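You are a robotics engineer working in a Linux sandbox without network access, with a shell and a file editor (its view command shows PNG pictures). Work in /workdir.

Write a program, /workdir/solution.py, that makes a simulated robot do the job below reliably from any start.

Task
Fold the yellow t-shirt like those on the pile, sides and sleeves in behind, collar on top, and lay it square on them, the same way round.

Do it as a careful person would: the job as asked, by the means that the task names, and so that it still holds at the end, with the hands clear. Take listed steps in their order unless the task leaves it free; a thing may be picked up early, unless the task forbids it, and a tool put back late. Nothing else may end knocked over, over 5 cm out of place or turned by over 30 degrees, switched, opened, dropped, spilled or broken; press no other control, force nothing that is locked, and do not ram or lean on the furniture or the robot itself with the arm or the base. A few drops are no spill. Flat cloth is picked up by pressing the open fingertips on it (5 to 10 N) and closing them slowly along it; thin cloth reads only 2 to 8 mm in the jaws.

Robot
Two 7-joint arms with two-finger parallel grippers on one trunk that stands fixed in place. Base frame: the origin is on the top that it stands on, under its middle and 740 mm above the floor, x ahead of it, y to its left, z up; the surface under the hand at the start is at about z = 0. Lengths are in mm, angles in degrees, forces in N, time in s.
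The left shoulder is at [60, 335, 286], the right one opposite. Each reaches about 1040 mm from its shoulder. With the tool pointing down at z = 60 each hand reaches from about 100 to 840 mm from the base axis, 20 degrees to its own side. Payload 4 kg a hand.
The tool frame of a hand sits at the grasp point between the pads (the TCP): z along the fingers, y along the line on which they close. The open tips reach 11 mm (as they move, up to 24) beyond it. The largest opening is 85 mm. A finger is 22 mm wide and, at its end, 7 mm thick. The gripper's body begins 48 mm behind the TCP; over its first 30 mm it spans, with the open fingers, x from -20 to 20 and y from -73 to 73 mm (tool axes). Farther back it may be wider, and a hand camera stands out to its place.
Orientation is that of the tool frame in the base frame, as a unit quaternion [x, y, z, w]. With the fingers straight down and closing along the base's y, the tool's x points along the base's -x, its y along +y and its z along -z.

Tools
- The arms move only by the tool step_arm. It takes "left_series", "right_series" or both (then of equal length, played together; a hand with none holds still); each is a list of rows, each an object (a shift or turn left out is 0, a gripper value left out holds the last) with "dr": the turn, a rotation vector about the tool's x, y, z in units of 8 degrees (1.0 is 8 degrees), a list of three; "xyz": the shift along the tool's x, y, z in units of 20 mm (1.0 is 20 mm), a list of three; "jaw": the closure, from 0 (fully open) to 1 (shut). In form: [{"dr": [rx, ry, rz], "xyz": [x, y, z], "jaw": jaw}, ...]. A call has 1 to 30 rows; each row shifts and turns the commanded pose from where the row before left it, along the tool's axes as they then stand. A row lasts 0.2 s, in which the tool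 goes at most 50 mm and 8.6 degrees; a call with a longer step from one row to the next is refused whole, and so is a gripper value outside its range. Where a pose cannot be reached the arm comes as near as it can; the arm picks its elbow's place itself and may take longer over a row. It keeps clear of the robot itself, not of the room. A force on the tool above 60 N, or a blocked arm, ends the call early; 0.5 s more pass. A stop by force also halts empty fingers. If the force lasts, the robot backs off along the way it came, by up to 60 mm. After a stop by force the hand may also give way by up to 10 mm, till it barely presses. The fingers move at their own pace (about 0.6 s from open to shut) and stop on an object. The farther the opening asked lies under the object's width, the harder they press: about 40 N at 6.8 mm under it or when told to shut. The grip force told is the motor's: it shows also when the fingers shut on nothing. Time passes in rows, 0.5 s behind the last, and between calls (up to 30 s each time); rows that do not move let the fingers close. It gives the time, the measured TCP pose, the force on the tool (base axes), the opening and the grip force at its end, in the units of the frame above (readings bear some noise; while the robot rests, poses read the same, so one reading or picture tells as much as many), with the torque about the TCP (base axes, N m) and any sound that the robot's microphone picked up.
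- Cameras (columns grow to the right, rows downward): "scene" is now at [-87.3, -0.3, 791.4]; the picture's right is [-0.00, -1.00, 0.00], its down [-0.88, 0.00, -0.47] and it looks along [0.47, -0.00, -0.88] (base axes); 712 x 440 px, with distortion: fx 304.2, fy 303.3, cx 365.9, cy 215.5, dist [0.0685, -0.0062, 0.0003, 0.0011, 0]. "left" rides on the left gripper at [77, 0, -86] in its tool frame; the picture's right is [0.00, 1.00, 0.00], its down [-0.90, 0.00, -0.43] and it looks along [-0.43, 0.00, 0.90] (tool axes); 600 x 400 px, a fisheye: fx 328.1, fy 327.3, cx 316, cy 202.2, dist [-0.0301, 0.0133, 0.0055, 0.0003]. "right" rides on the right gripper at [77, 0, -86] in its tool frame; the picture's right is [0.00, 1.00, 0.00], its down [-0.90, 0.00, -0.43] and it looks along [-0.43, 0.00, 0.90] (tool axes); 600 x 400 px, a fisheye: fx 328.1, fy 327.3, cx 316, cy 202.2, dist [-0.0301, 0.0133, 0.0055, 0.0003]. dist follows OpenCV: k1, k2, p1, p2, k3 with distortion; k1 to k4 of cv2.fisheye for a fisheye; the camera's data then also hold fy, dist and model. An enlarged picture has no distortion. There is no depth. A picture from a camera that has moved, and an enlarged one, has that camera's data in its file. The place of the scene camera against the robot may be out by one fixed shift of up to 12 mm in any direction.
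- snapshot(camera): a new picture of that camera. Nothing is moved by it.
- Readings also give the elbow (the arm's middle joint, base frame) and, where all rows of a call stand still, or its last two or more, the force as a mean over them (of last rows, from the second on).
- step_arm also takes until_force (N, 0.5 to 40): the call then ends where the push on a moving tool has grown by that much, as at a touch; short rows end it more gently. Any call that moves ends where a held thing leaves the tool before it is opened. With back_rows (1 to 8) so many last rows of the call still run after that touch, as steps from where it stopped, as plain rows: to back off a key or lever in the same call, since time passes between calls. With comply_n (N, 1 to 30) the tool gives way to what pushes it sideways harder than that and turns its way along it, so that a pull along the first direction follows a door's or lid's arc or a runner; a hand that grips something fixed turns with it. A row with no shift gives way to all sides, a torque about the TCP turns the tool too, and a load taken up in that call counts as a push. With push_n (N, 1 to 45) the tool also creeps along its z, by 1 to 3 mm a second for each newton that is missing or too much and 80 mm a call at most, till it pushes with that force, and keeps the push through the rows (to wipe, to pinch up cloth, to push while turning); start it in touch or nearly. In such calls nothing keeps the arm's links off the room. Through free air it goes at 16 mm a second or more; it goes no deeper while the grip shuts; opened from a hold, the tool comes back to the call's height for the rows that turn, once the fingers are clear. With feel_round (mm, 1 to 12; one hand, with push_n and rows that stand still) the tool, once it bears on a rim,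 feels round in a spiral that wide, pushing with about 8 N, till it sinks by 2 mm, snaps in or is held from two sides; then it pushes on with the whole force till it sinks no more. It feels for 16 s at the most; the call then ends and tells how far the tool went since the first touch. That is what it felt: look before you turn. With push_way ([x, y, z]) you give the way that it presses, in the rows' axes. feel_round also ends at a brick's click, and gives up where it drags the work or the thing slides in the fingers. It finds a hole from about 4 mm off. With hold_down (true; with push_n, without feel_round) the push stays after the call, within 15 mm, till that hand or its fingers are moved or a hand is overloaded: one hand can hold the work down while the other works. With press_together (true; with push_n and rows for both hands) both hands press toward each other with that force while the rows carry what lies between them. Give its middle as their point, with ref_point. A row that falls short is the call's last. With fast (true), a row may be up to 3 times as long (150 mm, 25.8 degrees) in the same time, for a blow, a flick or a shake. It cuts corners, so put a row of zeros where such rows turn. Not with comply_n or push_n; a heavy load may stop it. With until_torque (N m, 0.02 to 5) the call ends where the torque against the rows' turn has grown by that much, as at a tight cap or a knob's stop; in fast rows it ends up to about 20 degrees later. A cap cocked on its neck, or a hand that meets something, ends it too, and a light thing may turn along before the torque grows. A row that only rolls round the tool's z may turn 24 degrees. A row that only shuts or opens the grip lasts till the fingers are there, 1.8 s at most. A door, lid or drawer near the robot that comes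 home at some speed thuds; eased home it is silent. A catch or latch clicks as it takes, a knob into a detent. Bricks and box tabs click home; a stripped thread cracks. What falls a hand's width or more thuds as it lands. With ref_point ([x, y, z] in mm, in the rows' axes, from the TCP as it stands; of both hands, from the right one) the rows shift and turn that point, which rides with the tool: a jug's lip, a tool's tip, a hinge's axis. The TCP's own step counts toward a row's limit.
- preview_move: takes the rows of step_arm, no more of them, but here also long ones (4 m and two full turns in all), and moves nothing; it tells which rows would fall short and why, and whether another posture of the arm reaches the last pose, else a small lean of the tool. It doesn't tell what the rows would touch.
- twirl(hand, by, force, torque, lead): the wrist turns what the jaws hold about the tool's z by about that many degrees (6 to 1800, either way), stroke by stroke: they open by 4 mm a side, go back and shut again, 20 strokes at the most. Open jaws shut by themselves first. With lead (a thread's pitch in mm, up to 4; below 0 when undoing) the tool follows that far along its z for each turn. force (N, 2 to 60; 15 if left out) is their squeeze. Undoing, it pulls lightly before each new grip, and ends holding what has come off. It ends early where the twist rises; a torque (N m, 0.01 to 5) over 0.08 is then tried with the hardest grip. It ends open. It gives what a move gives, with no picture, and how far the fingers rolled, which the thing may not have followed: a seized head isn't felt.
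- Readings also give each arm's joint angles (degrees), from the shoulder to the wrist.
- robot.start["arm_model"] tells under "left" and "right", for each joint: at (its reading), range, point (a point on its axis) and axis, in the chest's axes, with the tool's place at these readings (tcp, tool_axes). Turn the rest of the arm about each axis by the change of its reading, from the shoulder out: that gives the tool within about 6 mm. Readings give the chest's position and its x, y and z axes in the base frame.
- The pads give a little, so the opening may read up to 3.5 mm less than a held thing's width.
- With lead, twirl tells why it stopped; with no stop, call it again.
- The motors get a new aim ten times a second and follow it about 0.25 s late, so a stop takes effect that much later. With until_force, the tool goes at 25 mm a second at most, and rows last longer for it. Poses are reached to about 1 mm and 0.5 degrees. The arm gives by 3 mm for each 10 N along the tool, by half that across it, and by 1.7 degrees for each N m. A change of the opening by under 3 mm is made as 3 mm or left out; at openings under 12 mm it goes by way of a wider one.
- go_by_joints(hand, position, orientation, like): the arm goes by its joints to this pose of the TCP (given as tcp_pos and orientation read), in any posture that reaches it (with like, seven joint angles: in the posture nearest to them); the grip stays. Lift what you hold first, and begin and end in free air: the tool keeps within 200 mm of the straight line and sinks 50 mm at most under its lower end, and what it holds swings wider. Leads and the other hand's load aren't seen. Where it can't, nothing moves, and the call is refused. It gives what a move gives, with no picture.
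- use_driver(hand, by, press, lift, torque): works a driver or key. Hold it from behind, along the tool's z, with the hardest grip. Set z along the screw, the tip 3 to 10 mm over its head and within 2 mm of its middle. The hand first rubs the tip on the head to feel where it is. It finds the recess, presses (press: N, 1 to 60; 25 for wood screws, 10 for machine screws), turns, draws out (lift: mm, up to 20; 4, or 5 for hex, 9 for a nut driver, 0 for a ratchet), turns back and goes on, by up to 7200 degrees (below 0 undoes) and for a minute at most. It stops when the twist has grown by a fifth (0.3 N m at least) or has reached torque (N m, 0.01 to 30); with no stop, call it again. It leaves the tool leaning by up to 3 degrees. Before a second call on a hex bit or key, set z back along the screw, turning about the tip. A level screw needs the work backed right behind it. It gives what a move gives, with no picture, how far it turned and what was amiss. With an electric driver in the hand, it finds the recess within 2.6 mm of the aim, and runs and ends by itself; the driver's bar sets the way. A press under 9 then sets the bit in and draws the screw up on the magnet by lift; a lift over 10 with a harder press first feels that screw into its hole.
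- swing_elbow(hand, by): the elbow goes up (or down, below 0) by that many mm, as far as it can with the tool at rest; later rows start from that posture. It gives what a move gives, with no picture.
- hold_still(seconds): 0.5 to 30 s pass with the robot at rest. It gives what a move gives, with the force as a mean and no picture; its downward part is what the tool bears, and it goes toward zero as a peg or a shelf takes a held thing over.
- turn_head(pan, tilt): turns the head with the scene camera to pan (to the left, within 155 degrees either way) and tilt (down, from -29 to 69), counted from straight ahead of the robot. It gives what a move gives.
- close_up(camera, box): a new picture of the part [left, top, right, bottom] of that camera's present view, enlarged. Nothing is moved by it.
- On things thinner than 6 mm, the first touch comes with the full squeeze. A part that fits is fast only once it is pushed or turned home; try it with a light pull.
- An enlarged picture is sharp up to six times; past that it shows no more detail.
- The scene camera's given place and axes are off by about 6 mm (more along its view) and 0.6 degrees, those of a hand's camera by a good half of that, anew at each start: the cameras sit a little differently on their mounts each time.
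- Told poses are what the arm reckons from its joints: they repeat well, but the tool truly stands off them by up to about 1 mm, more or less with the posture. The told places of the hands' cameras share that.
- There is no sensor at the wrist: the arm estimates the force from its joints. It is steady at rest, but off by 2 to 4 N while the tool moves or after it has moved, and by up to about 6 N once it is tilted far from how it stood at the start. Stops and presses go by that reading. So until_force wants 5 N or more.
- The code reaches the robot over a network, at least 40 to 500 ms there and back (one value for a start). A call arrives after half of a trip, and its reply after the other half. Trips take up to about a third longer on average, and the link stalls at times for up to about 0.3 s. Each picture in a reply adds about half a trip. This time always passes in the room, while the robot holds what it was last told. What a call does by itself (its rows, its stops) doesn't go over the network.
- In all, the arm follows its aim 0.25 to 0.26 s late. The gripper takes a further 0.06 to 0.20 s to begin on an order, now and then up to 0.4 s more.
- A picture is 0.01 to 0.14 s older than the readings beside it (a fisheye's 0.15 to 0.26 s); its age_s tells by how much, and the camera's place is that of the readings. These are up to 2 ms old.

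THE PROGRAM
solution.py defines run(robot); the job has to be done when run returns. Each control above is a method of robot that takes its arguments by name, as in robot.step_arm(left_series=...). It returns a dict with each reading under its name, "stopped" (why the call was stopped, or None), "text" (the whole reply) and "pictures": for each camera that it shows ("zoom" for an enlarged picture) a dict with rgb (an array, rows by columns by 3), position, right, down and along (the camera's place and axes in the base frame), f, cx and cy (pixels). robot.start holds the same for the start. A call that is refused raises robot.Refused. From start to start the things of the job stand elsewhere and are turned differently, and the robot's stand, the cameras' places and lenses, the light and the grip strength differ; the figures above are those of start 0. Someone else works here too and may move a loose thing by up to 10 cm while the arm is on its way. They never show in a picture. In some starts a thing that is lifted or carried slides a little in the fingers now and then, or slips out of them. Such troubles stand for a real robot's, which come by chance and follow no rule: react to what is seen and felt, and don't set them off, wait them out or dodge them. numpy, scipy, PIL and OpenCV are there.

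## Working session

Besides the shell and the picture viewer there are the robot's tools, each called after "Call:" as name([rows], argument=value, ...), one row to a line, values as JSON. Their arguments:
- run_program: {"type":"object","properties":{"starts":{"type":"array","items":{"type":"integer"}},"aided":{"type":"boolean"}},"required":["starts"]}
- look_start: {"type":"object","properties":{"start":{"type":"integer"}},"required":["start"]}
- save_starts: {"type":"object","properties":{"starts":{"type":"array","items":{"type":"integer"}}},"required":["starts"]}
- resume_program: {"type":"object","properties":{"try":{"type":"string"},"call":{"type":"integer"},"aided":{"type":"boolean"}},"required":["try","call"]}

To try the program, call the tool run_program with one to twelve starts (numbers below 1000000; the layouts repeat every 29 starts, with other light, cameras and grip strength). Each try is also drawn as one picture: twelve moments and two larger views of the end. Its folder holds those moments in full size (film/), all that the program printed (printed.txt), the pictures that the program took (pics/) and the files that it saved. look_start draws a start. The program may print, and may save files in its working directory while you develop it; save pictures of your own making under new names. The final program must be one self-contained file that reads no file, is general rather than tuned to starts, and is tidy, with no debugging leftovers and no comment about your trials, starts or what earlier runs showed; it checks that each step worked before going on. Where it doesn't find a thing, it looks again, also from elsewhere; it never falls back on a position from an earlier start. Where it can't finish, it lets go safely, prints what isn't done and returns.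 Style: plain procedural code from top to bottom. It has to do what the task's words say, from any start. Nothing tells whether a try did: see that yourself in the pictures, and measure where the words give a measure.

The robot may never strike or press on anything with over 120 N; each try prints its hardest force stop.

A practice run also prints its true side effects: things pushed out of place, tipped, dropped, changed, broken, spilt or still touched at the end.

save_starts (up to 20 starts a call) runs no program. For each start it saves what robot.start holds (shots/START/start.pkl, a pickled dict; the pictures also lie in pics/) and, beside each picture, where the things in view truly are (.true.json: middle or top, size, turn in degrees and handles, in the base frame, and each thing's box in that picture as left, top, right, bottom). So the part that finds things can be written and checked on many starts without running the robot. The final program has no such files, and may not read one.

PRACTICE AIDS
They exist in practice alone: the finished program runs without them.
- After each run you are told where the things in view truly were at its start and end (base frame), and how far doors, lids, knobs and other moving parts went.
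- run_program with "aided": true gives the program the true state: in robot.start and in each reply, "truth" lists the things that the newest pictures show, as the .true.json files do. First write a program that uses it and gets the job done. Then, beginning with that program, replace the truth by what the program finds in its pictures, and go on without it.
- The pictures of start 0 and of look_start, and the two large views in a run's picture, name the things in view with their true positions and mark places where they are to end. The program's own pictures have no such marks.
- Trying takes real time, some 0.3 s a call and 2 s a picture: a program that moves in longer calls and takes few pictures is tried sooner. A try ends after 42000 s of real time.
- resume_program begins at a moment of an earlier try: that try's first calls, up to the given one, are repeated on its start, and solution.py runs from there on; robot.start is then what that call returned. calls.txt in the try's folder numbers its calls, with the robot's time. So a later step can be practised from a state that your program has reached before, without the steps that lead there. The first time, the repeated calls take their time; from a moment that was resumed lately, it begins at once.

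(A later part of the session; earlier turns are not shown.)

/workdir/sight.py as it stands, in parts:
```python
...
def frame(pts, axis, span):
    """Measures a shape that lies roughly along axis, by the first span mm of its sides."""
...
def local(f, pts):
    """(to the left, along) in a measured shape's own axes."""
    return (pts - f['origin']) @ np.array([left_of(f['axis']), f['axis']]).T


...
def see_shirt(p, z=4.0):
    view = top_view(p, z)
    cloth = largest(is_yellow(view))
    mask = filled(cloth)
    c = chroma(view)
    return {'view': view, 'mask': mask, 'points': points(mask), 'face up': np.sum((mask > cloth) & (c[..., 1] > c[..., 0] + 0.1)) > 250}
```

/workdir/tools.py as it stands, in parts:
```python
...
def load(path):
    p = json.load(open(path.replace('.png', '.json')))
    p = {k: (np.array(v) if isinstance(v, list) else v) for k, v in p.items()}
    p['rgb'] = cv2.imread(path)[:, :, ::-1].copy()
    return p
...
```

View /workdir/v/a.jpg

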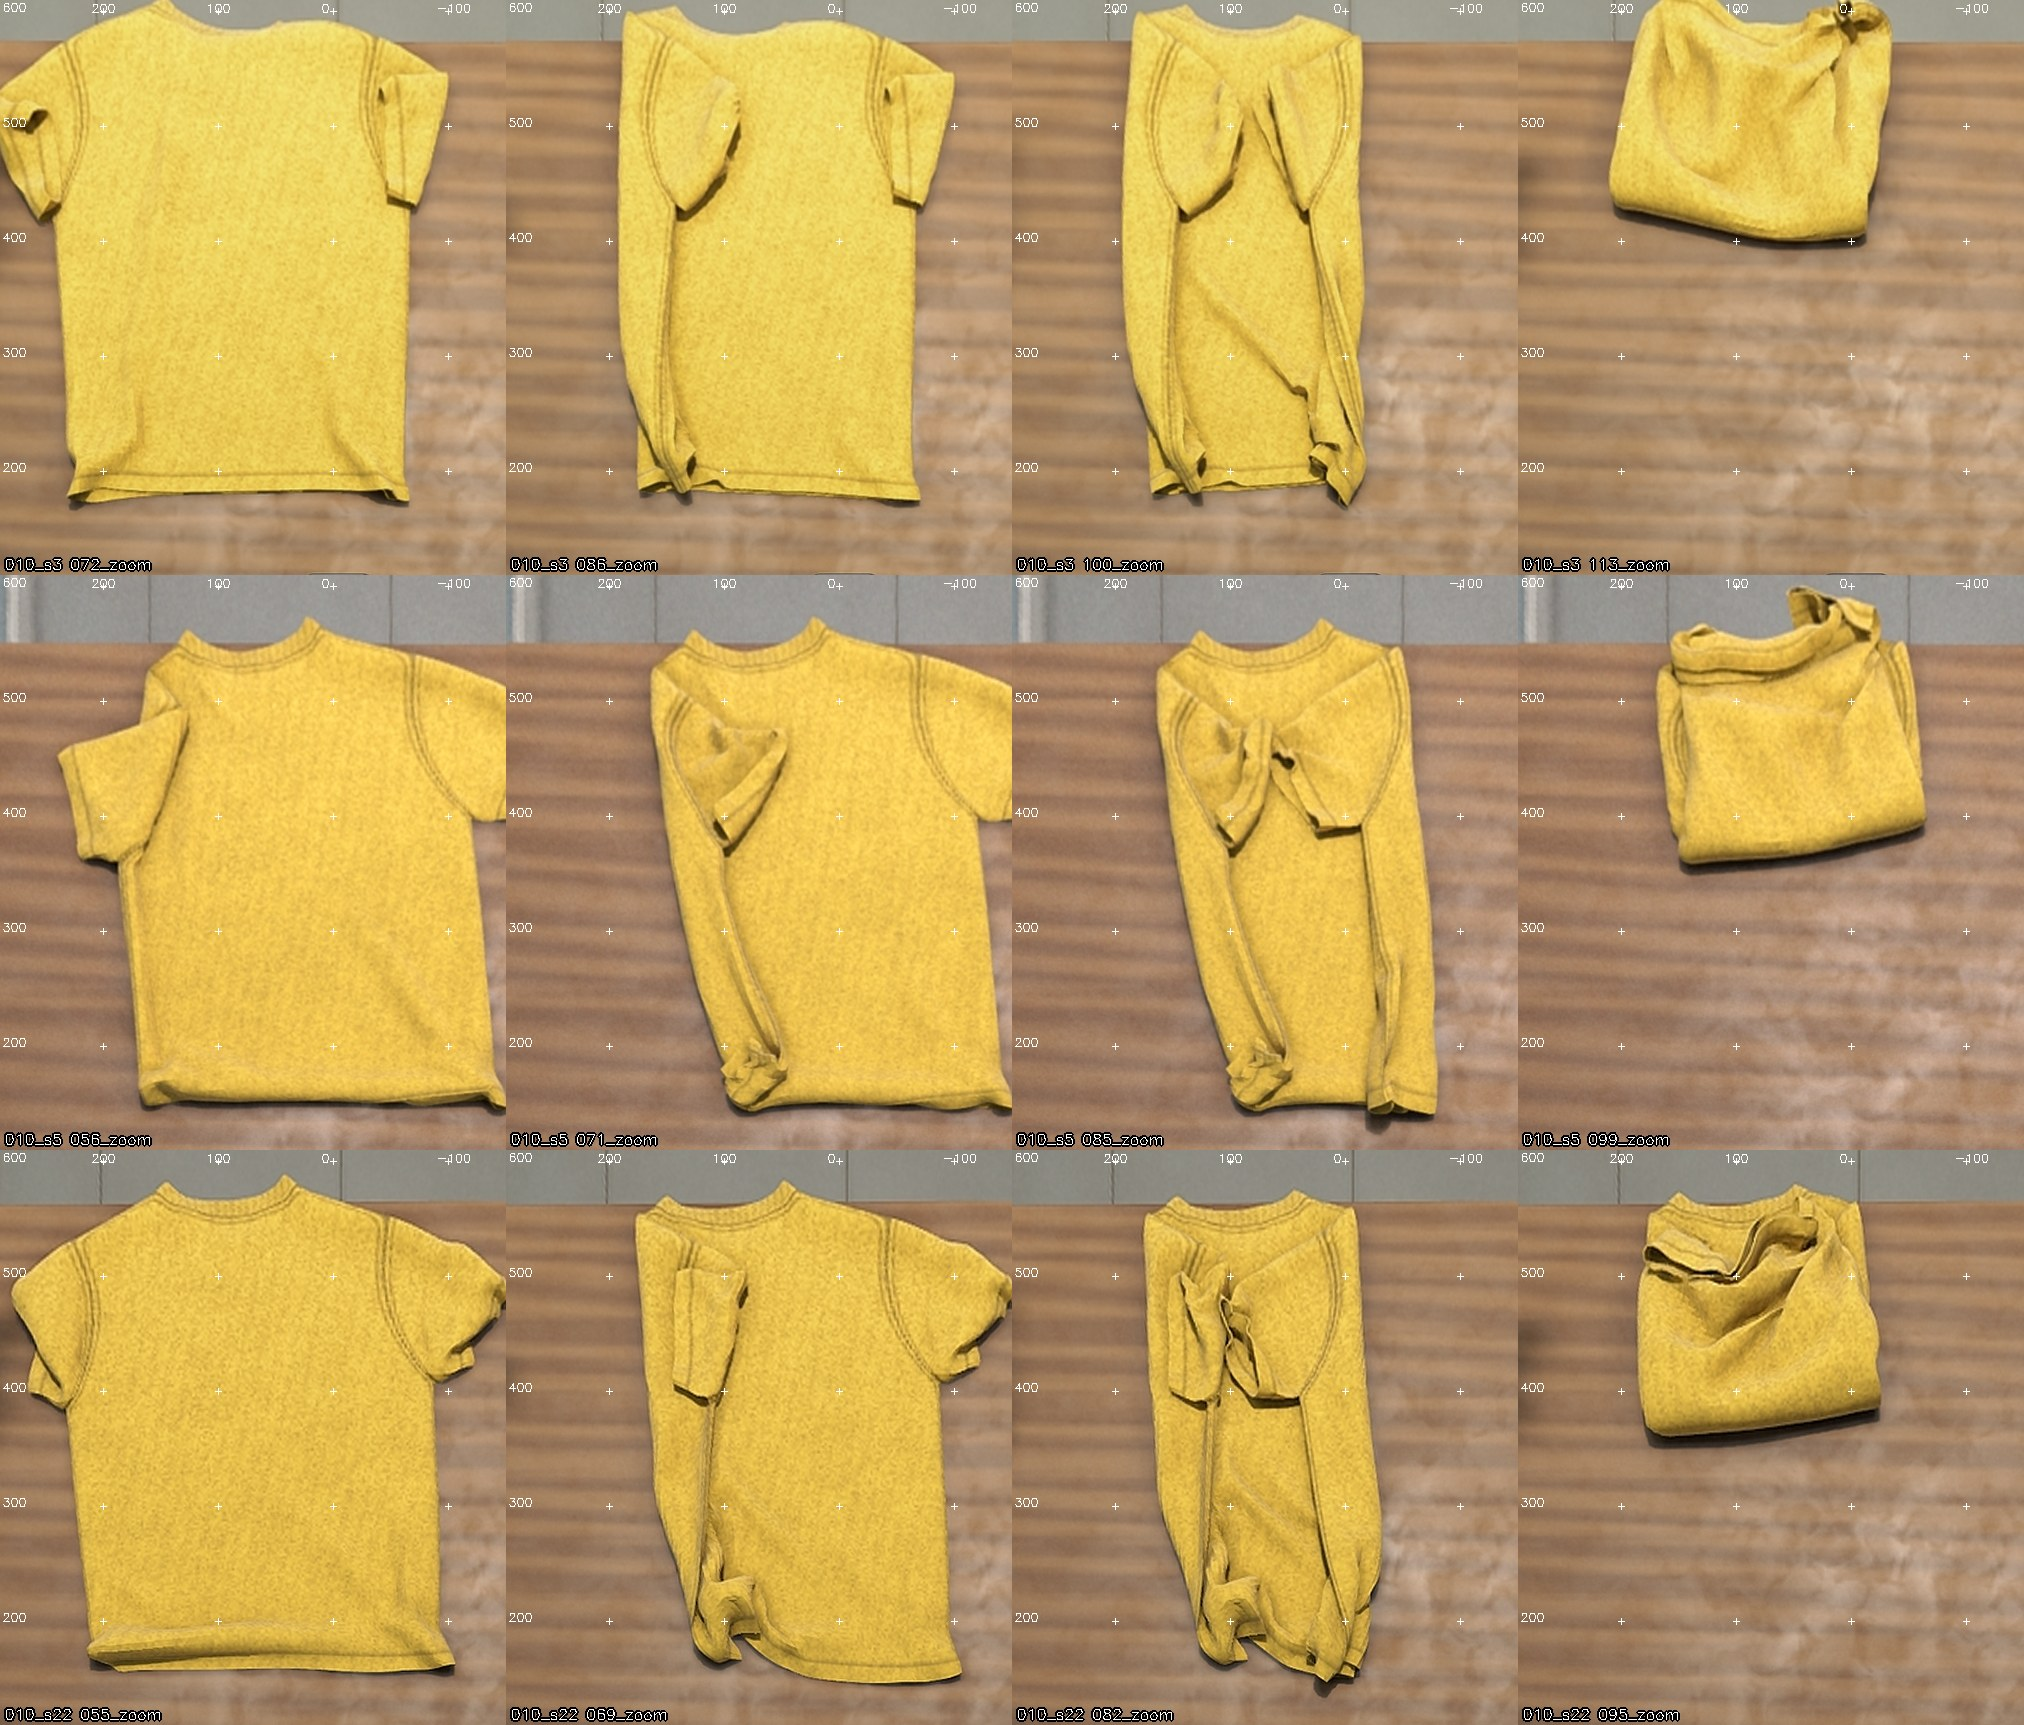

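```bash
cd /workdir; for s in 0 1 2 3 4 5 7 9 12 15 18 22; do echo "== s$s $(head -1 runs/010_start$s/log.txt)"; grep -E "^(chosen|sag|  flat|TROUBLE|MISSED|  MOVED|strip|bundle)" runs/010_start$s/log.txt | sed -E 's/np.float64//g; s/array//g; s/([0-9]\.[0-9])[0-9]+/\1/g; s/ +/ /g' | cut -c1-170; done
```

```text
== s0 {'bow': 0, 'cone': 0, 'lean': 35, 'one': False}
chosen ends {'left': ([248.8, 74.5, 25. , -65. , 0. , -0. ]), 'right': ([ 341. , -139.8, 25. , 108. , -0. , 0. ])} {'left': (-90.0), 'right': (89.9)}
sag -4.0 span 258
chosen side {'left': ([ 484.4, 189.6, 25. , -113. , -0. , -0. ]), 'right': ([204. , 140.6, 25. , -33.4, 0. , -0. ])} {'left': (-90.0), 'right': (89.9)}
sag 18.0 span 310
chosen hem {'left': ([ 467.5, 206. , 25. , -132.1, -0. , -0. ]), 'right': ([208.8, 148.6, 25. , -41.9, 0. , -0. ])} {'left': (-90.0), 'right': (90.0)}
sag 14.0 span 270
 flat? {'origin': ([164.9, 4.7]), 'axis': ([1., 0.]), 'width': (283.5), 'length': (408.7)} 0.9 sleeves [(0.2), (0.3)]
chosen hem {'left': ([170.9, 143.1, 25. , -42.3, -7.4, 6.7]), 'right': ([ 161.6, -137.7, 25. , 44.2, -7.2, -7. ])} {'left': (-90.0), 'right': (90.0)}
sag 20.0 span 286
TROUBLE the shirt does not lie flat
== s1 {'bow': 25, 'cone': 0, 'lean': 35, 'one': True}
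chosen ends {'left': ([115.3, 82.3, 25. , -16.9, -4.8, 1.5]), 'right': ([286.1, -78.4, 25. , 128.3, -0. , 0. ])} {'left': (-90.0), 'right': (90.0)}
sag 24.0 span 260
sag 4.0 span 274
chosen side {'left': ([ 509.6, 196. , 25. , -114.9, -0. , -0. ]), 'right': ([233.5, 168.4, 25. , -48.8, 0. , -0. ])} {'left': (-90.0), 'right': (90.0)}
sag 30.0 span 302
sag 28.0 span 324
sag 28.0 span 343
TROUBLE stopped in row 1 (right hand): the held thing left the tool; the commanded pose is now the measured one
== s2 {'bow': 0, 'cone': 1, 'lean': 0, 'one': True}
chosen ends {'left': ([108.9, 1.5, 25. , -36.3, -12.1, 8.9]), 'right': ([ 277.5, -146.9, 25. , 135.9, -3.6, 3.5])} {'left': (-90.0), 'right': (90.0)}
sag 44.0 span 250
sag 12.0 span 288
chosen side {'left': ([ 437.5, 197.2, 25. , -109.8, -0. , -0. ]), 'right': ([166.2, 143.9, 25. , -45.1, -3.5, 3.5])} {'left': (-90.0), 'right': (90.0)}
sag 26.0 span 301
sag 24.0 span 318
sag 22.0 span 333
sag 22.0 span 345
chosen hem {'left': ([ 437. , 232.9, 25. , -118.9, -0. , -0. ]), 'right': ([162.2, 199. , 25. , -49.9, -3.2, 3.8])} {'left': (-90.0), 'right': (90.0)}
sag 18.0 span 282
TROUBLE stopped in row 13 (left hand): the arm was blocked (upper arm on something outside); the commanded pose is now the measured one
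== s3 {'bow': 25, 'cone': 1, 'lean': 35, 'one': False}
chosen ends {'left': ([236.9, 251.6, 25. , -64.5, -6.5, 13.5]), 'right': ([306.3, 23.8, 25. , 99.6, -0. , 0. ])} {'left': (-90.0), 'right': (90.0)}
sag 20.0 span 263
chosen ends {'left': ([ 537. , 263.2, 25. , -112. , -0. , -0. ]), 'right': ([249.6, -58.5, 25. , 32. , 0. , 0. ])} {'left': (-90.0), 'right': (90.0)}
 MOVED?
sag 4.0 span 456
chosen hem {'left': ([ 448.8, 157.5, 25. , -155.3, -0. , -0. ]), 'right': ([222.9, 284.6, 25. , -76.8, 0. , -0. ])} {'left': (-90.0), 'right': (90.0)}
sag 16.0 span 264
 flat? {'origin': ([153.9, 78.4]), 'axis': ([1. , 0.1]), 'width': (282.4), 'length': (424.7)} 0.9 sleeves [(0.5), (0.3)]
chosen hem {'left': ([160.8, 209.8, 25. , -48.8, -13.2, 15. ]), 'right': ([165.7, -50.8, 25. , 46.2, 0. , 0. ])} {'left': (-90.0), 'right': (89.9)}
sag 14.0 span 266
 flat? {'origin': ([162. , 85.6]), 'axis': ([1., 0.]), 'width': (294.0), 'length': (420.6)} 0.9 sleeves [(0.6), (0.3)]
strip {'origin': ([164.7, 87.9]), 'axis': ([1., 0.]), 'width': (198.0), 'length': (412.3)}
bundle {'origin': ([387.2, 105.7]), 'axis': ([ 1. , -0.2]), 'width': (217.3), 'length': (207.6)}
== s4 {'bow': 0, 'cone': 0, 'lean': 35, 'one': False}
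chosen ends {'left': ([111.9, -1.6, 25. , -51.8, -12.4, 15.7]), 'right': ([ 242.9, -194.2, 25. , 130.4, -13. , 15.2])} {'left': (-90.0), 'right': (100.0)}
sag 0.0 span 258
chosen side {'left': ([ 438.1, 195.2, 25. , -112.1, -0. , -0. ]), 'right': ([168.2, 132.9, 25. , -44.2, -3.6, 3.5])} {'left': (-90.0), 'right': (90.0)}
sag 18.0 span 302
chosen hem {'left': ([ 447.9, 169.2, 25. , -133.2, -0. , -0. ]), 'right': ([161.7, 166.1, 25. , -55.5, -2.8, 4.1])} {'left': (-90.0), 'right': (89.9)}
sag 22.0 span 291
TROUBLE stopped in row 14 (left hand): the arm was blocked (upper arm on something outside); the commanded pose is now the measured one
== s5 {'bow': 25, 'cone': 0, 'lean': 0, 'one': True}
chosen ends {'left': ([182.9, 103.1, 25. , -60.6, 0. , -0. ]), 'right': ([ 221. , -133. , 25. , 93.6, -0. , 0. ])} {'left': (-90.0), 'right': (89.9)}
sag 4.0 span 264
chosen side {'left': ([ 484.3, 190.7, 25. , -112.8, -0. , -0. ]), 'right': ([198.1, 144.3, 25. , -37.3, 0. , -0. ])} {'left': (-90.0), 'right': (90.0)}
sag 20.0 span 315
chosen hem {'left': ([ 480.4, 194.5, 25. , -126.7, -0. , -0. ]), 'right': ([197. , 169.2, 25. , -54.8, 0. , -0. ])} {'left': (-90.0), 'right': (89.9)}
sag 24.0 span 289
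 flat? {'origin': ([155.7, 2.8]), 'axis': ([1. , 0.1]), 'width': (303.7), 'length': (408.3)} 0.9 sleeves [(0.3), (0.7)]
strip {'origin': ([152.8, -1.6]), 'axis': ([1. , 0.1]), 'width': (205.2), 'length': (411.6)}
bundle {'origin': ([371.5, 37.2]), 'axis': ([1. , 0.1]), 'width': (215.2), 'length': (218.7)}
== s7 {'bow': 0, 'cone': 1, 'lean': 35, 'one': True}
chosen ends {'left': ([232.8, 238.2, 25. , -42.4, -11.1, 10.1]), 'right': ([351.8, 27.1, 25. , 108.8, -0. , 0. ])} {'left': (-90.0), 'right': (89.9)}
sag -10.0 span 267
chosen ends {'left': ([ 538.1, 281.6, 25. , -115.4, -0. , -0. ]), 'right': ([240.1, -42.5, 25. , 40.9, 0. , 0. ])} {'left': (-90.0), 'right': (90.0)}
sag 24.0 span 465
chosen hem {'left': ([ 475. , 215.5, 25. , -147.2, -0. , -0. ]), 'right': ([216.3, 322.4, 25. , -61.9, 0. , -0. ])} {'left': (-90.0), 'right': (90.0)}
sag 6.0 span 285
 flat? {'origin': ([148.3, 87.7]), 'axis': ([1. , 0.1]), 'width': (308.3), 'length': (441.2)} 0.9 sleeves [(0.3), (0.7)]
strip {'origin': ([149.7, 80.1]), 'axis': ([1. , 0.1]), 'width': (175.3), 'length': (438.0)}
MISSED
bundle {'origin': ([305.1, 144. ]), 'axis': ([ 1. , -0.2]), 'width': (168.5), 'length': (284.4)}
== s9 {'bow': 25, 'cone': 1, 'lean': 35, 'one': False}
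chosen ends {'left': ([152.6, 207.9, 25. , -61.5, -9.5, 17.6]), 'right': ([220.9, -19.3, 25. , 101.1, -0. , 0. ])} {'left': (-90.0), 'right': (90.0)}
sag 20.0 span 262
chosen side {'left': ([ 443.6, 203.1, 25. , -110.9, -0. , -0. ]), 'right': ([170.5, 151.1, 25. , -40.5, 0. , -0. ])} {'left': (-90.0), 'right': (90.0)}
sag 28.0 span 303
sag 26.0 span 322
sag 28.0 span 339
sag 26.0 span 358
TROUBLE stopped in row 1 (right hand): the held thing left the tool; the commanded pose is now the measured one
== s12 {'bow': 0, 'cone': 0, 'lean': 0, 'one': False}
chosen ends {'left': ([109.5, 124.3, 25. , -24.8, -13.6, 6.3]), 'right': ([282.9, -24.5, 25. , 139. , -0. , 0. ])} {'left': (-90.0), 'right': (90.0)}
sag 22.0 span 253
sag 6.0 span 265
chosen side {'left': ([ 467.8, 204.4, 25. , -114.9, -0. , -0. ]), 'right': ([180.9, 178.8, 25. , -34.8, 0. , -0. ])} {'left': (-90.0), 'right': (90.0)}
sag 36.0 span 313
sag 46.0 span 342
sag 28.0 span 383
sag 38.0 span 402
TROUBLE stopped in row 1 (right hand): the held thing left the tool; the commanded pose is now the measured one
== s15 {'bow': 25, 'cone': 0, 'lean': 35, 'one': True}
chosen ends {'left': ([309.6, 97.5, 25. , -57.4, 0. , -0. ]), 'right': ([ 331.6, -140. , 25. , 87.7, 0. , 0. ])} {'left': (-90.0), 'right': (90.0)}
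sag 10.0 span 264
chosen side {'left': ([ 487.3, 188.2, 25. , -111.9, -0. , -0. ]), 'right': ([205.5, 140.9, 25. , -26.6, 0. , -0. ])} {'left': (-90.0), 'right': (89.9)}
sag 28.0 span 311
sag 24.0 span 330
sag 24.0 span 344
sag 22.0 span 359
TROUBLE stopped in row 1 (right hand): the held thing left the tool; the commanded pose is now the measured one
== s18 {'bow': 0, 'cone': 1, 'lean': 35, 'one': True}
chosen ends {'left': ([135.2, 108.3, 25. , -59.1, -2.6, 4.3]), 'right': ([ 194.5, -122.2, 25. , 99. , 0.8, -4.9])} {'left': (-90.0), 'right': (90.0)}
sag 42.0 span 263
sag -4.0 span 299
chosen ends {'left': ([ 451.9, 199.2, 25. , -112.3, -0. , -0. ]), 'right': ([ 170.9, -134.2, 25. , 47.3, -3.4, -3.7])} {'left': (-90.0), 'right': (90.0)}
sag 42.0 span 461
chosen hem {'left': ([ 405.9, 136.7, 25. , -149.6, -0. , -0. ]), 'right': ([150.9, 247.4, 25. , -52.4, -6.1, 7.9])} {'left': (-90.0), 'right': (90.0)}
sag 22.0 span 283
 flat? {'origin': ([124.3, 20. ]), 'axis': ([1. , 0.1]), 'width': (309.3), 'length': (401.7)} 0.9 sleeves [(0.4), (0.8)]
TROUBLE a hand fell short of its aim
== s22 {'bow': 25, 'cone': 1, 'lean': 0, 'one': False}
chosen ends {'left': ([237. , 197.2, 25. , -68.1, -3.7, 9.3]), 'right': ([272.7, -39. , 25. , 91.2, -0. , 0. ])} {'left': (-90.0), 'right': (90.0)}
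sag 20.0 span 264
chosen side {'left': ([ 507.7, 244. , 25. , -113.3, -0. , -0. ]), 'right': ([225.6, 202. , 25. , -32.9, 0. , -0. ])} {'left': (-90.0), 'right': (89.9)}
sag 18.0 span 310
chosen hem {'left': ([ 480.2, 271.9, 25. , -137.8, -0. , -0. ]), 'right': ([204.8, 217. , 25. , -55.5, 0. , -0. ])} {'left': (-90.0), 'right': (90.0)}
sag 14.0 span 286
 flat? {'origin': ([150.9, 62.7]), 'axis': ([1. , 0.1]), 'width': (308.9), 'length': (417.7)} 0.9 sleeves [(0.4), (0.7)]
strip {'origin': ([147.8, 54.1]), 'axis': ([1. , 0.1]), 'width': (182.0), 'length': (407.5)}
bundle {'origin': ([355.9, 82.5]), 'axis': ([1., 0.]), 'width': (196.3), 'length': (196.1)}
```

```bash
cd /workdir; for s in 3 7 18 0; do echo "== s$s"; grep -E "^  (edges|option)" runs/010_start$s/log.txt | sed -n '4,10p' | cut -c1-330; done; echo; grep -v "^     T" runs/010_start18/log.txt | tail -18 | cut -c1-420;  grep -v "^     T" runs/010_start2/log.txt | tail -14 | cut -c1-420
```

```text
== s3
  edges [([546.0, 273.0], [299.0, 195.0], 0.2), ([237.0, -67.0], [457.0, -90.0], 0.9), ([243.0, 196.0], [252.0, -23.0], -0.3), ([435.0, -32.0], [589.0, 24.0], 3.0), ([583.0, 68.0], [570.0, 229.0], 2.3)]
  option ends [537.  263.2] [249.6 -58.5] 422
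  option ends [249.6 -58.5] [537.  263.2] 556
  edges [([211.0, 283.0], [224.0, -150.0], 0.5), ([464.0, 160.0], [241.0, 280.0], 10.8), ([373.0, -37.0], [463.0, 159.0], 1.3), ([233.0, -165.0], [413.0, -143.0], 1.0)]
  option ends [222.2 285.6] [ 397.6 -137.9] 448
  option ends [ 397.6 -137.9] [222.2 285.6] 620
  option side [ 394.4 -137. ] [448.8 157.5] 543
== s7
  edges [([546.0, 295.0], [295.0, 215.0], 0.5), ([244.0, 244.0], [241.0, 2.0], -0.7), ([600.0, 97.0], [562.0, 264.0], 2.4), ([282.0, -48.0], [450.0, -78.0], 1.0), ([444.0, -24.0], [587.0, 26.0], -0.1)]
  option ends [538.1 281.6] [240.1 -42.5] 422
  option ends [240.1 -42.5] [538.1 281.6] 553
  edges [([214.0, 337.0], [237.0, -152.0], 0.5), ([488.0, 218.0], [225.0, 324.0], 14.2), ([402.0, -20.0], [487.0, 215.0], 1.1), ([238.0, -151.0], [459.0, -120.0], 0.9)]
  option ends [215.2 323.3] [ 443.2 -118.4] 456
  option ends [ 443.2 -118.4] [215.2 323.3] 595
  option side [ 440.7 -117.7] [475.  215.5] 551
== s18
  edges [([160.0, 164.0], [165.0, -146.0], 0.2), ([458.0, 214.0], [215.0, 127.0], 0.6), ([195.0, -140.0], [382.0, -193.0], 0.7)]
  option ends [451.9 199.2] [ 170.9 -134.2] 423
  option ends [ 170.9 -134.2] [451.9 199.2] 538
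  edges [([150.0, 213.0], [168.0, -225.0], 0.1), ([420.0, 137.0], [136.0, 259.0], 12.8), ([340.0, -92.0], [420.0, 136.0], 1.4), ([169.0, -224.0], [384.0, -192.0], 1.2)]
  option ends [147.7 248.1] [ 369.9 -183.9] 458
  option ends [ 369.9 -183.9] [147.7 248.1] 613
  option side [ 363.1 -184.3] [405.9 136.7] 556
== s0
  edges [([495.0, 201.0], [245.0, 125.0], 1.4), ([200.0, 155.0], [205.0, -89.0], -1.2), ([592.0, -27.0], [499.0, 190.0], 12.3), ([419.0, -77.0], [588.0, -44.0], 0.7)]
  option ends [485.4 190.4] [ 206.9 -132.3] 424
  option ends [ 206.9 -132.3] [485.4 190.4] 535
  option side [ 208.5 -131.6] [580.4 -34.8] 1349
  option side [484.4 189.6] [204.  140.6] 152
  option hem [580.4 -34.8] [484.4 189.6] 1497
  edges [([200.0, 162.0], [217.0, -102.0], 1.0), ([245.0, -159.0], [484.0, -206.0], 0.9), ([463.0, 222.0], [229.0, 157.0], 16.6), ([539.0, -4.0], [484.0, 214.0], 1.3)]

     right [470, -400, 260, 48, 0, 0] F [0.2, -0.8, -0.4] gap 29.6 elb [195, -308, 684] J [12, 18, 30, 95, -10, 69, 68]
side -1 [223.6 337.9] [134.8  11.4] {'left': array([ 140.8, -118.2,   25. ,   47.9,   -6.7,   -7.4]), 'right': array([ 473.2, -186. ,   25. ,    2.9,    0. ,    0. ])} 18.299999999999997
  register left [ 6. -1.] 0.99
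  register right [-3.  2.] 0.99
[pressed] t=126.9 real=2478 stop=
     left [145, -121, 24, 48, -7, -7] F [0.8, 0.4, 3.6] gap 40.0 elb [106, 57, 603] J [82, 41, 12, 110, -36, 29, -89]
     right [470, -184, 23, 3, 0, 0] F [-0.1, -0.3, 6.3] gap 40.4 elb [294, -161, 593] J [37, 43, 26, 109, -32, 35, 13]
[pinched] t=128.9 real=2526 stop=
     left [145, -121, 36, 48, -7, -7] F [1.7, 1.0, 0.7] gap 4.0 elb [101, 64, 609] J [82, 40, 13, 110, -35, 30, -90]
     right [469, -166, 36, 3, 0, 0] F [1.2, -0.4, -0.7] gap 3.6 elb [282, -151, 596] J [40, 42, 28, 108, -31, 37, 9]
[over] t=135.4 real=2696 stop=
     left [138, -21, 36, -42, 0, -21] F [0.5, 2.2, 0.9] gap 4.0 elb [-22, 57, 596] J [108, 42, 52, 144, -111, 41, 79]
     right [457, 66, 34, 3, 2, -33] F [1.1, -1.4, 0.9] gap 3.6 elb [233, 35, 403] J [66, 73, 34, 44, -9, 92, -42]
  OFF 530 31 None t: 137.5 | left_tcp_pos: [136.0, -21.1, 39.1] | left_orientation: [0.918, -0.352, 0.063, 0.171] | left_wrist_force: [-0.1, 1.9, 0.1] | left_wrist_torque: [-0.29, -0.03, -0.11] | left_finger_gap: 30.0 | left_gripper_force: 0.0 | left_joint angles: [108.3, 41.4, 51.5, 143.9, -110.2, 41.0, 79.1] | left_elbow: [-21.0, 60.0, 598.0] | left hand out of reach, approached as far as the arm can: row 3 (row 3:
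TROUBLE a hand fell short of its aim
[end] t=137.5 real=2758 stop=
     left [136, -21, 39, -42, 0, -21] F [-0.1, 1.9, 0.1] gap 30.0 elb [-21, 60, 598] J [108, 41, 52, 144, -110, 41, 79]
     right [456, 80, 36, 3, 4, -31] F [1.0, -2.3, 1.7] gap 29.6 elb [233, 30, 417] J [65, 71, 28, 44, -4, 89, -47]
     left [439, 232, 34, -119, 0, 0] F [-1.0, -1.7, -1.0] gap 4.5 elb [286, 200, 616] J [31, 38, 24, 118, -30, 30, 133]
     right [163, 201, 35, -50, -3, 4] F [-0.5, 0.4, -1.5] gap 4.8 elb [76, -14, 563] J [88, 48, 20, 90, -28, 44, -105]
[lifted] t=94.7 real=2152 stop=
     left [470, 151, 480, -90, 4, -2] F [0.4, -1.6, -4.3] gap 4.5 elb [160, 228, 682] J [48, 19, 44, 55, -16, 106, 78]
     right [470, -131, 480, 90, 4, 2] F [0.0, 1.7, -0.3] gap 4.5 elb [176, -256, 684] J [35, 19, 15, 52, -5, 105, 68]
sag 18.0 span 282
[laid] t=99.9 real=2271 stop=
     left [135, 151, 38, -55, -4, 10] F [0.0, -0.2, -1.9] gap 4.5 elb [28, 90, 630] J [99, 35, 44, 143, -46, 30, 40]
     right [135, -131, 38, 55, -4, -6] F [0.7, 1.8, -1.3] gap 4.5 elb [102, -126, 651] J [80, 30, 16, 143, -29, 18, 18]
  OFF 244 4 stopped in row 13 (left hand): the arm was blocked (upper arm on something outside); the commanded pose is now the measured one t: 103.5 | left_tcp_pos: [281.9, 215.9, 203.5] | left_orientation: [0.886, -0.462, -0.024, -0.027] | left_wrist_force: [-1.3, 0.2, -1.3] | left_wrist_torque: [-0.01, -0.1, -0.09] | left_finger_gap: 50.6 | left_gripper_force: 0.1 | left_joint angles: [129.8, -11.7, 91.7, 127.3, 17
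TROUBLE stopped in row 13 (left hand): the arm was blocked (upper arm on something outside); the commanded pose is now the measured one
[end] t=103.5 real=2306 stop=stopped in row 13 (left hand): the arm was blocked (upper ar
     left [282, 216, 204, -55, -1, 4] F [-1.3, 0.2, -1.3] gap 50.6 elb [120, 383, 699] J [130, -12, 92, 127, 17, 57, 7]
     right [283, -254, 202, 55, -1, -2] F [-0.2, -0.1, 0.4] gap 49.9 elb [66, -344, 706] J [78, -2, 58, 130, 4, 53, 32]
```

```bash
cd /workdir; ls runs/010_start22/pics/*.png | tail -16 | xargs -n1 basename | tr '\n' ' '; python mont.py 4 490 010_start22:*:-12,-11,-10,-9,-8,-7,-6,-5,-4,-3,-1 010_start3:*:-1; grep -v "^     T" runs/010_start22/log.txt | tail -32 | cut -c1-250; grep "^     T" runs/010_start22/log.txt | tail -3 | cut -c1-600;  grep "^     T" runs/010_start3/log.txt | tail -3 | cut -c1-600
```

```text
086_right.png 091_scene.png 092_left.png 093_right.png 095_zoom.png 096_scene.png 097_right.png 099_left.png 100_right.png 105_scene.png 107_scene.png 109_scene.png 110_left.png 111_right.png 113_zoom.png 115_right.png 12
[pinched] t=185.8 real=3549 stop=
     left [177, 137, 38, -84, 3, 5] F [-1.9, -0.6, -0.9] gap 1.9 elb [161, 155, 655] J [62, 29, -5, 144, 35, 13, -17]
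     right [184, -18, 38, -84, 2, 15] F [-0.6, -0.7, -0.6] gap 2.4 elb [251, -179, 629] J [40, 36, -32, 142, -59, -16, -88]
[over] t=190.5 real=3638 stop=
     left [522, 178, 44, -84, 0, -3] F [-0.6, 0.2, -0.2] gap 1.7 elb [352, 314, 588] J [4, 44, -19, 98, 16, 39, 53]
     right [529, 24, 44, -84, 0, 3] F [-0.6, -0.5, -1.1] gap 2.4 elb [275, -57, 524] J [53, 55, 34, 77, -36, 57, -95]
[clear] t=196.2 real=3733 stop=
     left [470, 290, 260, -60, 0, 0] F [-0.9, 0.2, -0.4] gap 30.5 elb [185, 353, 687] J [-8, 18, -18, 96, 6, 67, 49]
     right [470, -400, 260, -60, 0, 0] F [0.0, -0.9, -0.3] gap 30.5 elb [197, -288, 682] J [20, 19, 40, 96, -13, 69, -36]
bundle {'origin': array([355.9,  82.5]), 'axis': array([1., 0.]), 'width': np.float64(196.33723681809596), 'length': np.float64(196.13680182263198)}
pile {'origin': array([ 452.1, -281.2]), 'axis': array([-1., -0.]), 'width': np.float64(178.47099662207432), 'length': np.float64(216.86688902554545)} by hand None [array([-14.,   6.]), array([-7.,  6.]), array([-8.5,  5. ]), array([-9.5,  0. ]), arr
stack {'left': array([368.5, 153.3,  25. , -87.2,   0.2,  -5. ]), 'right': array([375.2,  13.1,  25. , -87.2,  -0.5,  10. ])} 38.9771599919279
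  register left [3. 7.] 0.97
  register right [-1. -5.] 0.97
[pressed] t=204.9 real=3780 stop=
     left [368, 156, 27, -87, 10, -5] F [-1.2, 0.3, 7.0] gap 44.9 elb [258, 215, 639] J [32, 33, 1, 135, 33, 1, 24]
     right [371, 11, 27, -87, 10, 10] F [-1.8, 1.8, 1.3] gap 44.9 elb [204, -109, 614] J [58, 39, 15, 119, -47, 13, -90]
[pinched] t=207.9 real=3899 stop=
     left [388, 157, 40, -87, 10, -5] F [-0.1, 0.6, -0.8] gap 7.9 elb [265, 242, 642] J [25, 32, -5, 132, 33, 6, 26]
     right [391, 11, 39, -87, 10, 10] F [-1.8, -0.2, -0.9] gap 7.7 elb [200, -106, 614] J [59, 38, 19, 116, -44, 17, -91]
[up] t=210.9 real=4071 stop=
     left [465, 161, 301, -87, 5, -5] F [-1.2, 0.2, -1.4] gap 7.7 elb [178, 347, 689] J [-5, 17, -34, 92, 7, 67, 58]
     right [468, 16, 301, -87, 5, 8] F [0.3, 1.1, -0.8] gap 7.7 elb [160, -161, 658] J [61, 27, 38, 78, -22, 73, -110]
[across] t=214.9 real=4272 stop=
     left [222, -216, 301, -88, -22, -7] F [0.1, 0.0, -2.3] gap 7.7 elb [265, 125, 591] J [46, 44, -37, 54, 2, 87, 14]
     right [227, -361, 301, -88, -22, 5] F [-0.4, 2.2, -0.8] gap 7.2 elb [55, -344, 706] J [38, -2, 50, 114, 1, 90, -77]
[stacked] t=218.6 real=4488 stop=
     left [430, -206, 85, -88, -26, -15] F [-0.5, 0.1, -1.0] gap 7.7 elb [399, 127, 431] J [32, 70, -36, 42, 4, 79, 40]
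     right [440, -352, 82, -88, -40, -1] F [-2.3, 1.4, 0.4] gap 7.2 elb [409, -214, 490] J [19, 60, 42, 78, -23, 93, -63]
[clear] t=224.5 real=4630 stop=
     left [470, 290, 260, -60, 0, 0] F [-0.4, 0.2, -1.0] gap 34.3 elb [187, 365, 685] J [-13, 19, -24, 95, 8, 68, 46]
     right [470, -400, 260, -60, 0, 0] F [-2.0, 1.0, -0.3] gap 34.3 elb [201, -280, 679] J [22, 20, 44, 96, -15, 70, -35]
     T yellow t-shi {'centre': [360.0, -286.0, 55.0], 'corners': [[449.0, -382.0, 51.0], [454.0, -186.0, 57.0], [267.0, -184.0, 42.0], [260.0, -386.0, 51.0]], 'top_z': 78.0, 'own_corners': [[260.0, -386.0, 35.0], [283.0, -192.0, 43.0], [319.0, -214.0, 54.0], [317.0, -265.0, 57.0]], 'lies_open': 0.32, 'neck': [249.0, -276.0, 43.0]}
     T folded red t {'centre': [345.0, -281.0, 31.0], 'yaw': 91.0, 'foot_top_z': [21.0, 42.0]}
     T folded teal  {'centre': [335.0, -285.0, 10.0], 'yaw': 89.0, 'foot_top_z': [-2.0, 22.0]}
     T yellow t-shi {'centre': [354.0, -283.0, 52.0], 'corners': [[446.0, -172.0, 62.0], [247.0, -180.0, 46.0], [255.0, -385.0, 44.0], [439.0, -390.0, 50.0]], 'top_z': 77.0, 'own_corners': [[300.0, -371.0, 43.0], [259.0, -187.0, 34.0], [333.0, -269.0, 66.0], [300.0, -324.0, 60.0]], 'lies_open': 0.33, 'neck': [238.0, -258.0, 43.0]}
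     T folded red t {'centre': [345.0, -281.0, 31.0], 'yaw': 91.0, 'foot_top_z': [21.0, 42.0]}
     T folded teal  {'centre': [335.0, -285.0, 10.0], 'yaw': 89.0, 'foot_top_z': [-2.0, 22.0]}
```

View /workdir/v/a.jpg

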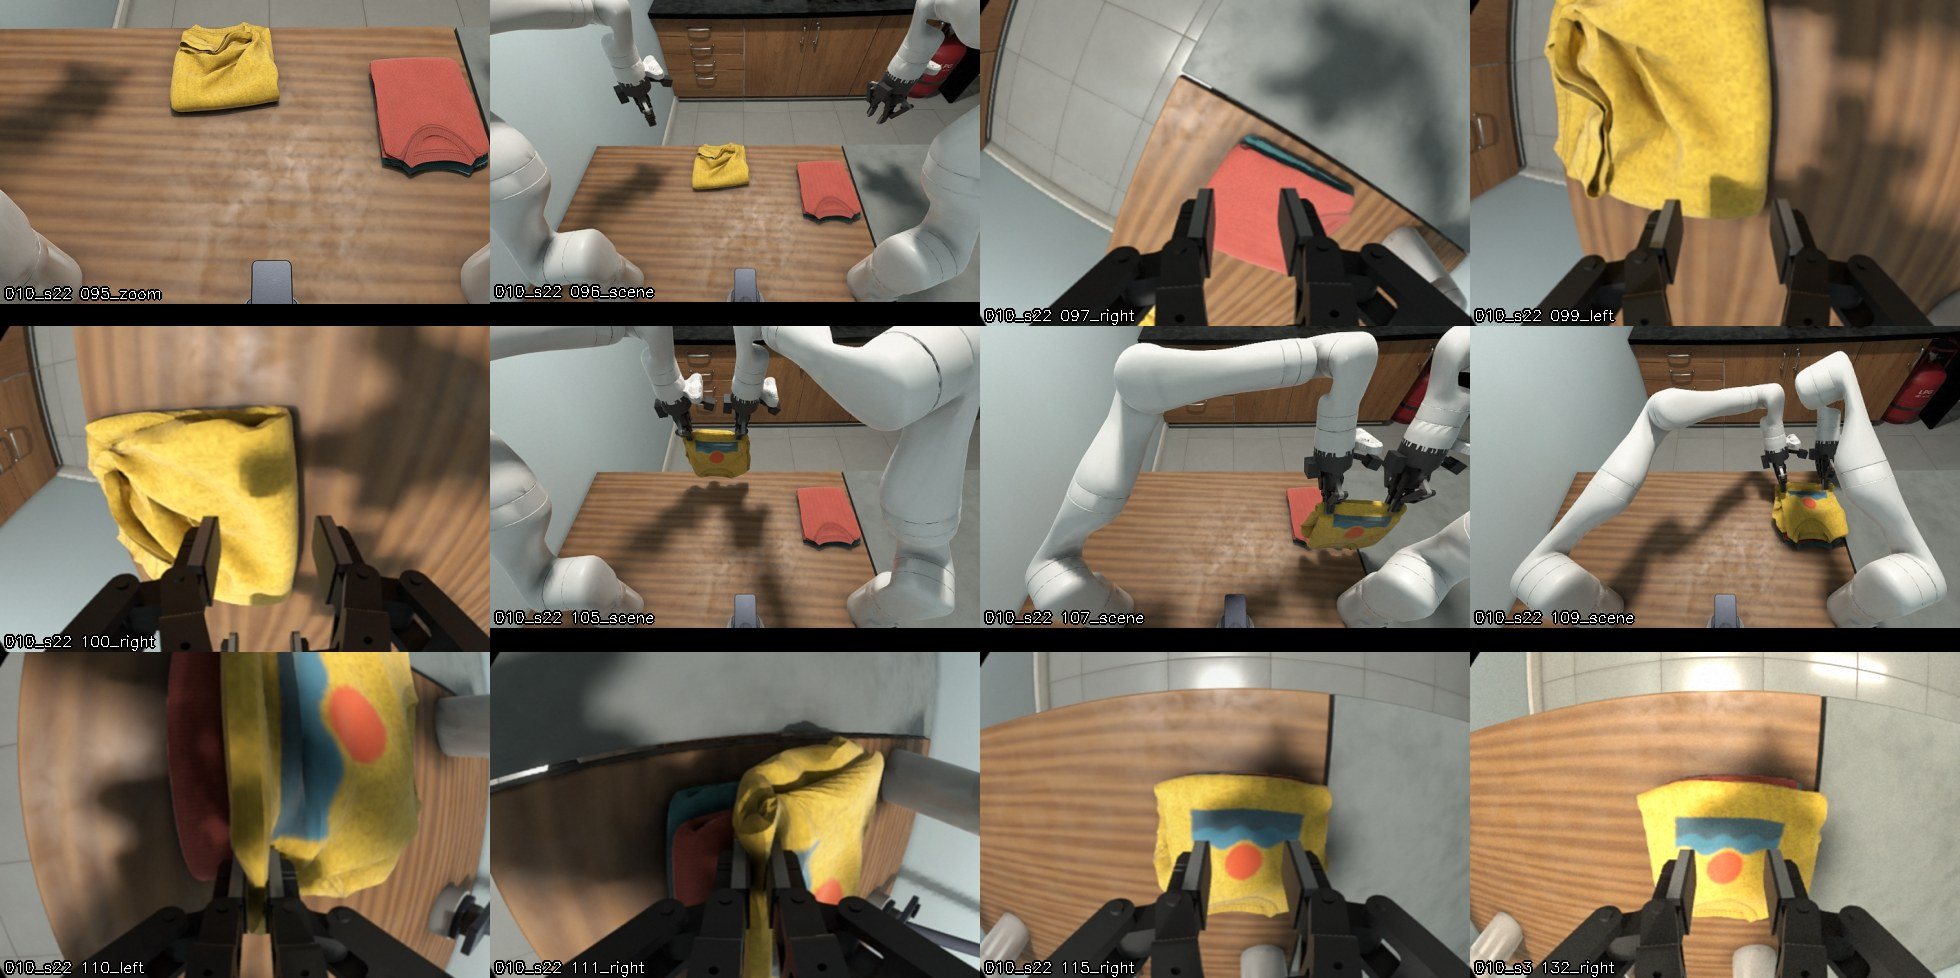

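```bash
cd /workdir; cat > t5.py <<'E'
import re,glob,os,numpy as np
from tools import load
exec(open('motion.py').read()+open('sight.py').read())
log=lambda *a:None
for s,first in ((3,4),(5,3),(7,3),(18,3),(22,3)):
    d=f'runs/010_start{s}'; fs=sorted(glob.glob(d+'/pics/*zoom.png'))
    txt=open(d+'/log.txt').read(); print('s',s,txt.split('\n')[0]); 
    for l in txt.split('\n'):
        if l.startswith('side'): print('   ',l[:45])
    sh=see_shirt(load(fs[first])); f=frame(sh['points'],np.array([1.,0]),200)
    for k,z in ((0,4),(1,8),(2,8)):
        if first+k>=len(fs): break
        uv=local(f,see_shirt(load(fs[first+k]),z)['points'])
        rows=[15,40,100,160,200,225,240,255,280,310,340,370]
        print('  ',k,' '.join('%4d/%4d'%(uv[abs(uv[:,1]-v)<2,0].max(),uv[abs(uv[:,1]-v)<2,0].min()) for v in rows), round(uv[:,1].max()))
E
python t5.py
```

```text
s 3 {'bow': 25, 'cone': 1, 'lean': 35, 'one': False}
    side 1 [194.8 345.2] [126.3   8.4] {'left': a
    side -1 [169.2 347.2] [131.7   5.7] {'left': 
   0  140/-145  144/-145  148/-147  150/-150  153/-151  155/-151  170/-152  179/-161  197/-168  205/-177  210/-184  177/-171 428
   1   88/-147   89/-146   97/-147  103/-150  103/-151  104/-150  103/-152  103/-161  103/-168  101/-177   99/-184   98/-167 417
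   2   83/-100   85/ -98   97/ -96  103/-100  105/ -99  105/ -97  105/ -96  104/ -95  104/ -95  102/ -98   99/ -99   96/ -99 417
s 5 {'bow': 25, 'cone': 0, 'lean': 0, 'one': True}
    side 1 [182.6 318.9] [136.3  24.9] {'left': a
    side -1 [214.8 313.3] [139.9  -5.3] {'left': 
   0  152/-152  153/-152  151/-153  153/-153  153/-152  167/-152  187/-197  188/-205  191/-221  196/-231  123/-197  116/-139 415
   1   83/-152   85/-152   98/-152  106/-153  110/-151  112/-187  113/-197  114/-206  114/-222  114/-230  117/-190  114/-130 412
   2   84/ -92   85/ -91   98/ -96  107/ -98  110/ -97  113/ -96  113/ -96  114/ -95  114/ -94  115/ -95  117/ -97  114/ -95 410
s 7 {'bow': 0, 'cone': 1, 'lean': 35, 'one': True}
    side 1 [185.2 357.4] [140.   16.5] {'left': a
    side -1 [227.4 338.7] [140.5  10.9] {'left': 
   0  154/-154  154/-155  154/-155  155/-155  154/-156  155/-157  155/-156  155/-158  164/-210  177/-229  192/-243  198/-209 451
   1   58/-154   69/-155   82/-155   89/-156   92/-156   93/-157   93/-156   93/-195   92/-211   91/-230   90/-242   89/-204 440
   2   54/ -62   66/ -71   81/ -79   92/ -87   96/ -83   98/ -80   98/ -80   98/ -79   97/ -76  105/ -73  106/ -70   91/ -67 440
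s 18 {'bow': 0, 'cone': 1, 'lean': 35, 'one': True}
    side 1 [187.6 344.6] [135.2  11.3] {'left': a
    side -1 [223.6 337.9] [134.8  11.4] {'left': 
   0  150/-155  152/-154  156/-155  156/-156  154/-157  154/-157  153/-157  162/-199  173/-213  189/-231  201/-241  184/-198 406
   1   71/-153   79/-153   91/-155   95/-156   97/-156   97/-156   97/-157   97/-200   96/-213   95/-231   94/-239   93/-191 411
s 22 {'bow': 25, 'cone': 1, 'lean': 0, 'one': False}
    side 1 [183.5 342.4] [135.1  21.8] {'left': a
    side -1 [214.6 314.2] [142.9  -6.4] {'left': 
   0  143/-152  152/-151  155/-155  157/-157  157/-158  158/-159  169/-172  189/-196  185/-206  186/-231  198/-210  166/-161 424
   1   61/-154   68/-154   77/-156   90/-157   89/-158   90/-159   91/-175   91/-195   91/-207   90/-230   90/-206   91/-153 416
   2   63/ -76   68/ -80   80/ -93   93/ -93   92/ -91   93/ -91   93/ -90   93/ -90   94/ -90   92/ -91   89/ -92   89/ -92 409
```

```bash
cd /workdir; for s in 3 22 5; do echo s$s; grep "^     T yellow" runs/010_start$s/log.txt | tail -6 | sed -E "s/.*'top_z'/top/; s/\.0//g" | cut -c1-200; done; python mont.py 3 650 010_start22:*:-7,-6,-5 010_start3:*:-7,-6,-5 010_start3:*:-4,-3 010_start3:zoom:-1
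```

```text
s3
top: 25, 'own_corners': [[158, -62, 7], [159, 233, 15], [489, 266, 24], [515, -46, 20]], 'lies_open': 0.88, 'neck': [579, 103, -13]}
top: 37, 'own_corners': [[159, -67, 8], [162, 137, 17], [486, 101, 7], [515, -46, 20]], 'lies_open': 0.71, 'neck': [577, 103, -16]}
top: 37, 'own_corners': [[154, 2, 2], [161, 132, 18], [483, 102, 8], [506, 77, 8]], 'lies_open': 0.55, 'neck': [576, 98, -11]}
top: 44, 'own_corners': [[553, 3, 44], [607, 138, -4], [499, 102, 6], [520, 77, 6]], 'lies_open': 0.3, 'neck': [579, 95, -26]}
top: 77, 'own_corners': [[300, -371, 43], [259, -187, 34], [333, -269, 66], [300, -324, 60]], 'lies_open': 0.33, 'neck': [238, -258, 43]}
top: 77, 'own_corners': [[300, -371, 43], [259, -187, 34], [333, -269, 66], [300, -324, 60]], 'lies_open': 0.33, 'neck': [238, -258, 43]}
s22
top: 25, 'own_corners': [[153, -97, 8], [170, 208, 1], [485, 243, 5], [482, -138, 13]], 'lies_open': 0.9, 'neck': [559, 97, 2]}
top: 43, 'own_corners': [[146, -97, 8], [171, 99, 2], [490, 134, 17], [483, -137, 14]], 'lies_open': 0.7, 'neck': [552, 102, 2]}
top: 42, 'own_corners': [[138, 23, 15], [170, 99, 2], [486, 146, 18], [463, 111, 25]], 'lies_open': 0.48, 'neck': [551, 99, 2]}
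top: 59, 'own_corners': [[504, 95, 7], [480, 178, 40], [490, 147, 15], [468, 112, 19]], 'lies_open': 0.26, 'neck': [555, 103, 2]}
top: 78, 'own_corners': [[260, -386, 35], [283, -192, 43], [319, -214, 54], [317, -265, 57]], 'lies_open': 0.32, 'neck': [249, -276, 43]}
top: 78, 'own_corners': [[260, -386, 35], [283, -192, 43], [319, -214, 54], [317, -265, 57]], 'lies_open': 0.32, 'neck': [249, -276, 43]}
s5
top: 27, 'own_corners': [[156, -151, 5], [185, 155, 1], [465, 222, 4], [497, -180, 13]], 'lies_open': 0.84, 'neck': [550, 68, 2]}
top: 38, 'own_corners': [[155, -152, 4], [198, 75, 27], [476, 46, 15], [497, -180, 13]], 'lies_open': 0.73, 'neck': [550, 68, 2]}
top: 42, 'own_corners': [[150, -34, 42], [199, 75, 27], [477, 70, 25], [466, 58, 16]], 'lies_open': 0.55, 'neck': [550, 68, 2]}
top: 39, 'own_corners': [[581, 40, 30], [562, 122, 5], [484, 70, 19], [471, 58, 15]], 'lies_open': 0.28, 'neck': [555, 69, 2]}
top: 114, 'own_corners': [[233, -438, 58], [272, -325, 43], [242, -337, 52], [348, -370, 53]], 'lies_open': 0.26, 'neck': [277, -372, 69]}
top: 114, 'own_corners': [[233, -438, 58], [272, -325, 43], [242, -337, 52], [348, -370, 53]], 'lies_open': 0.26, 'neck': [277, -372, 69]}
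9
```

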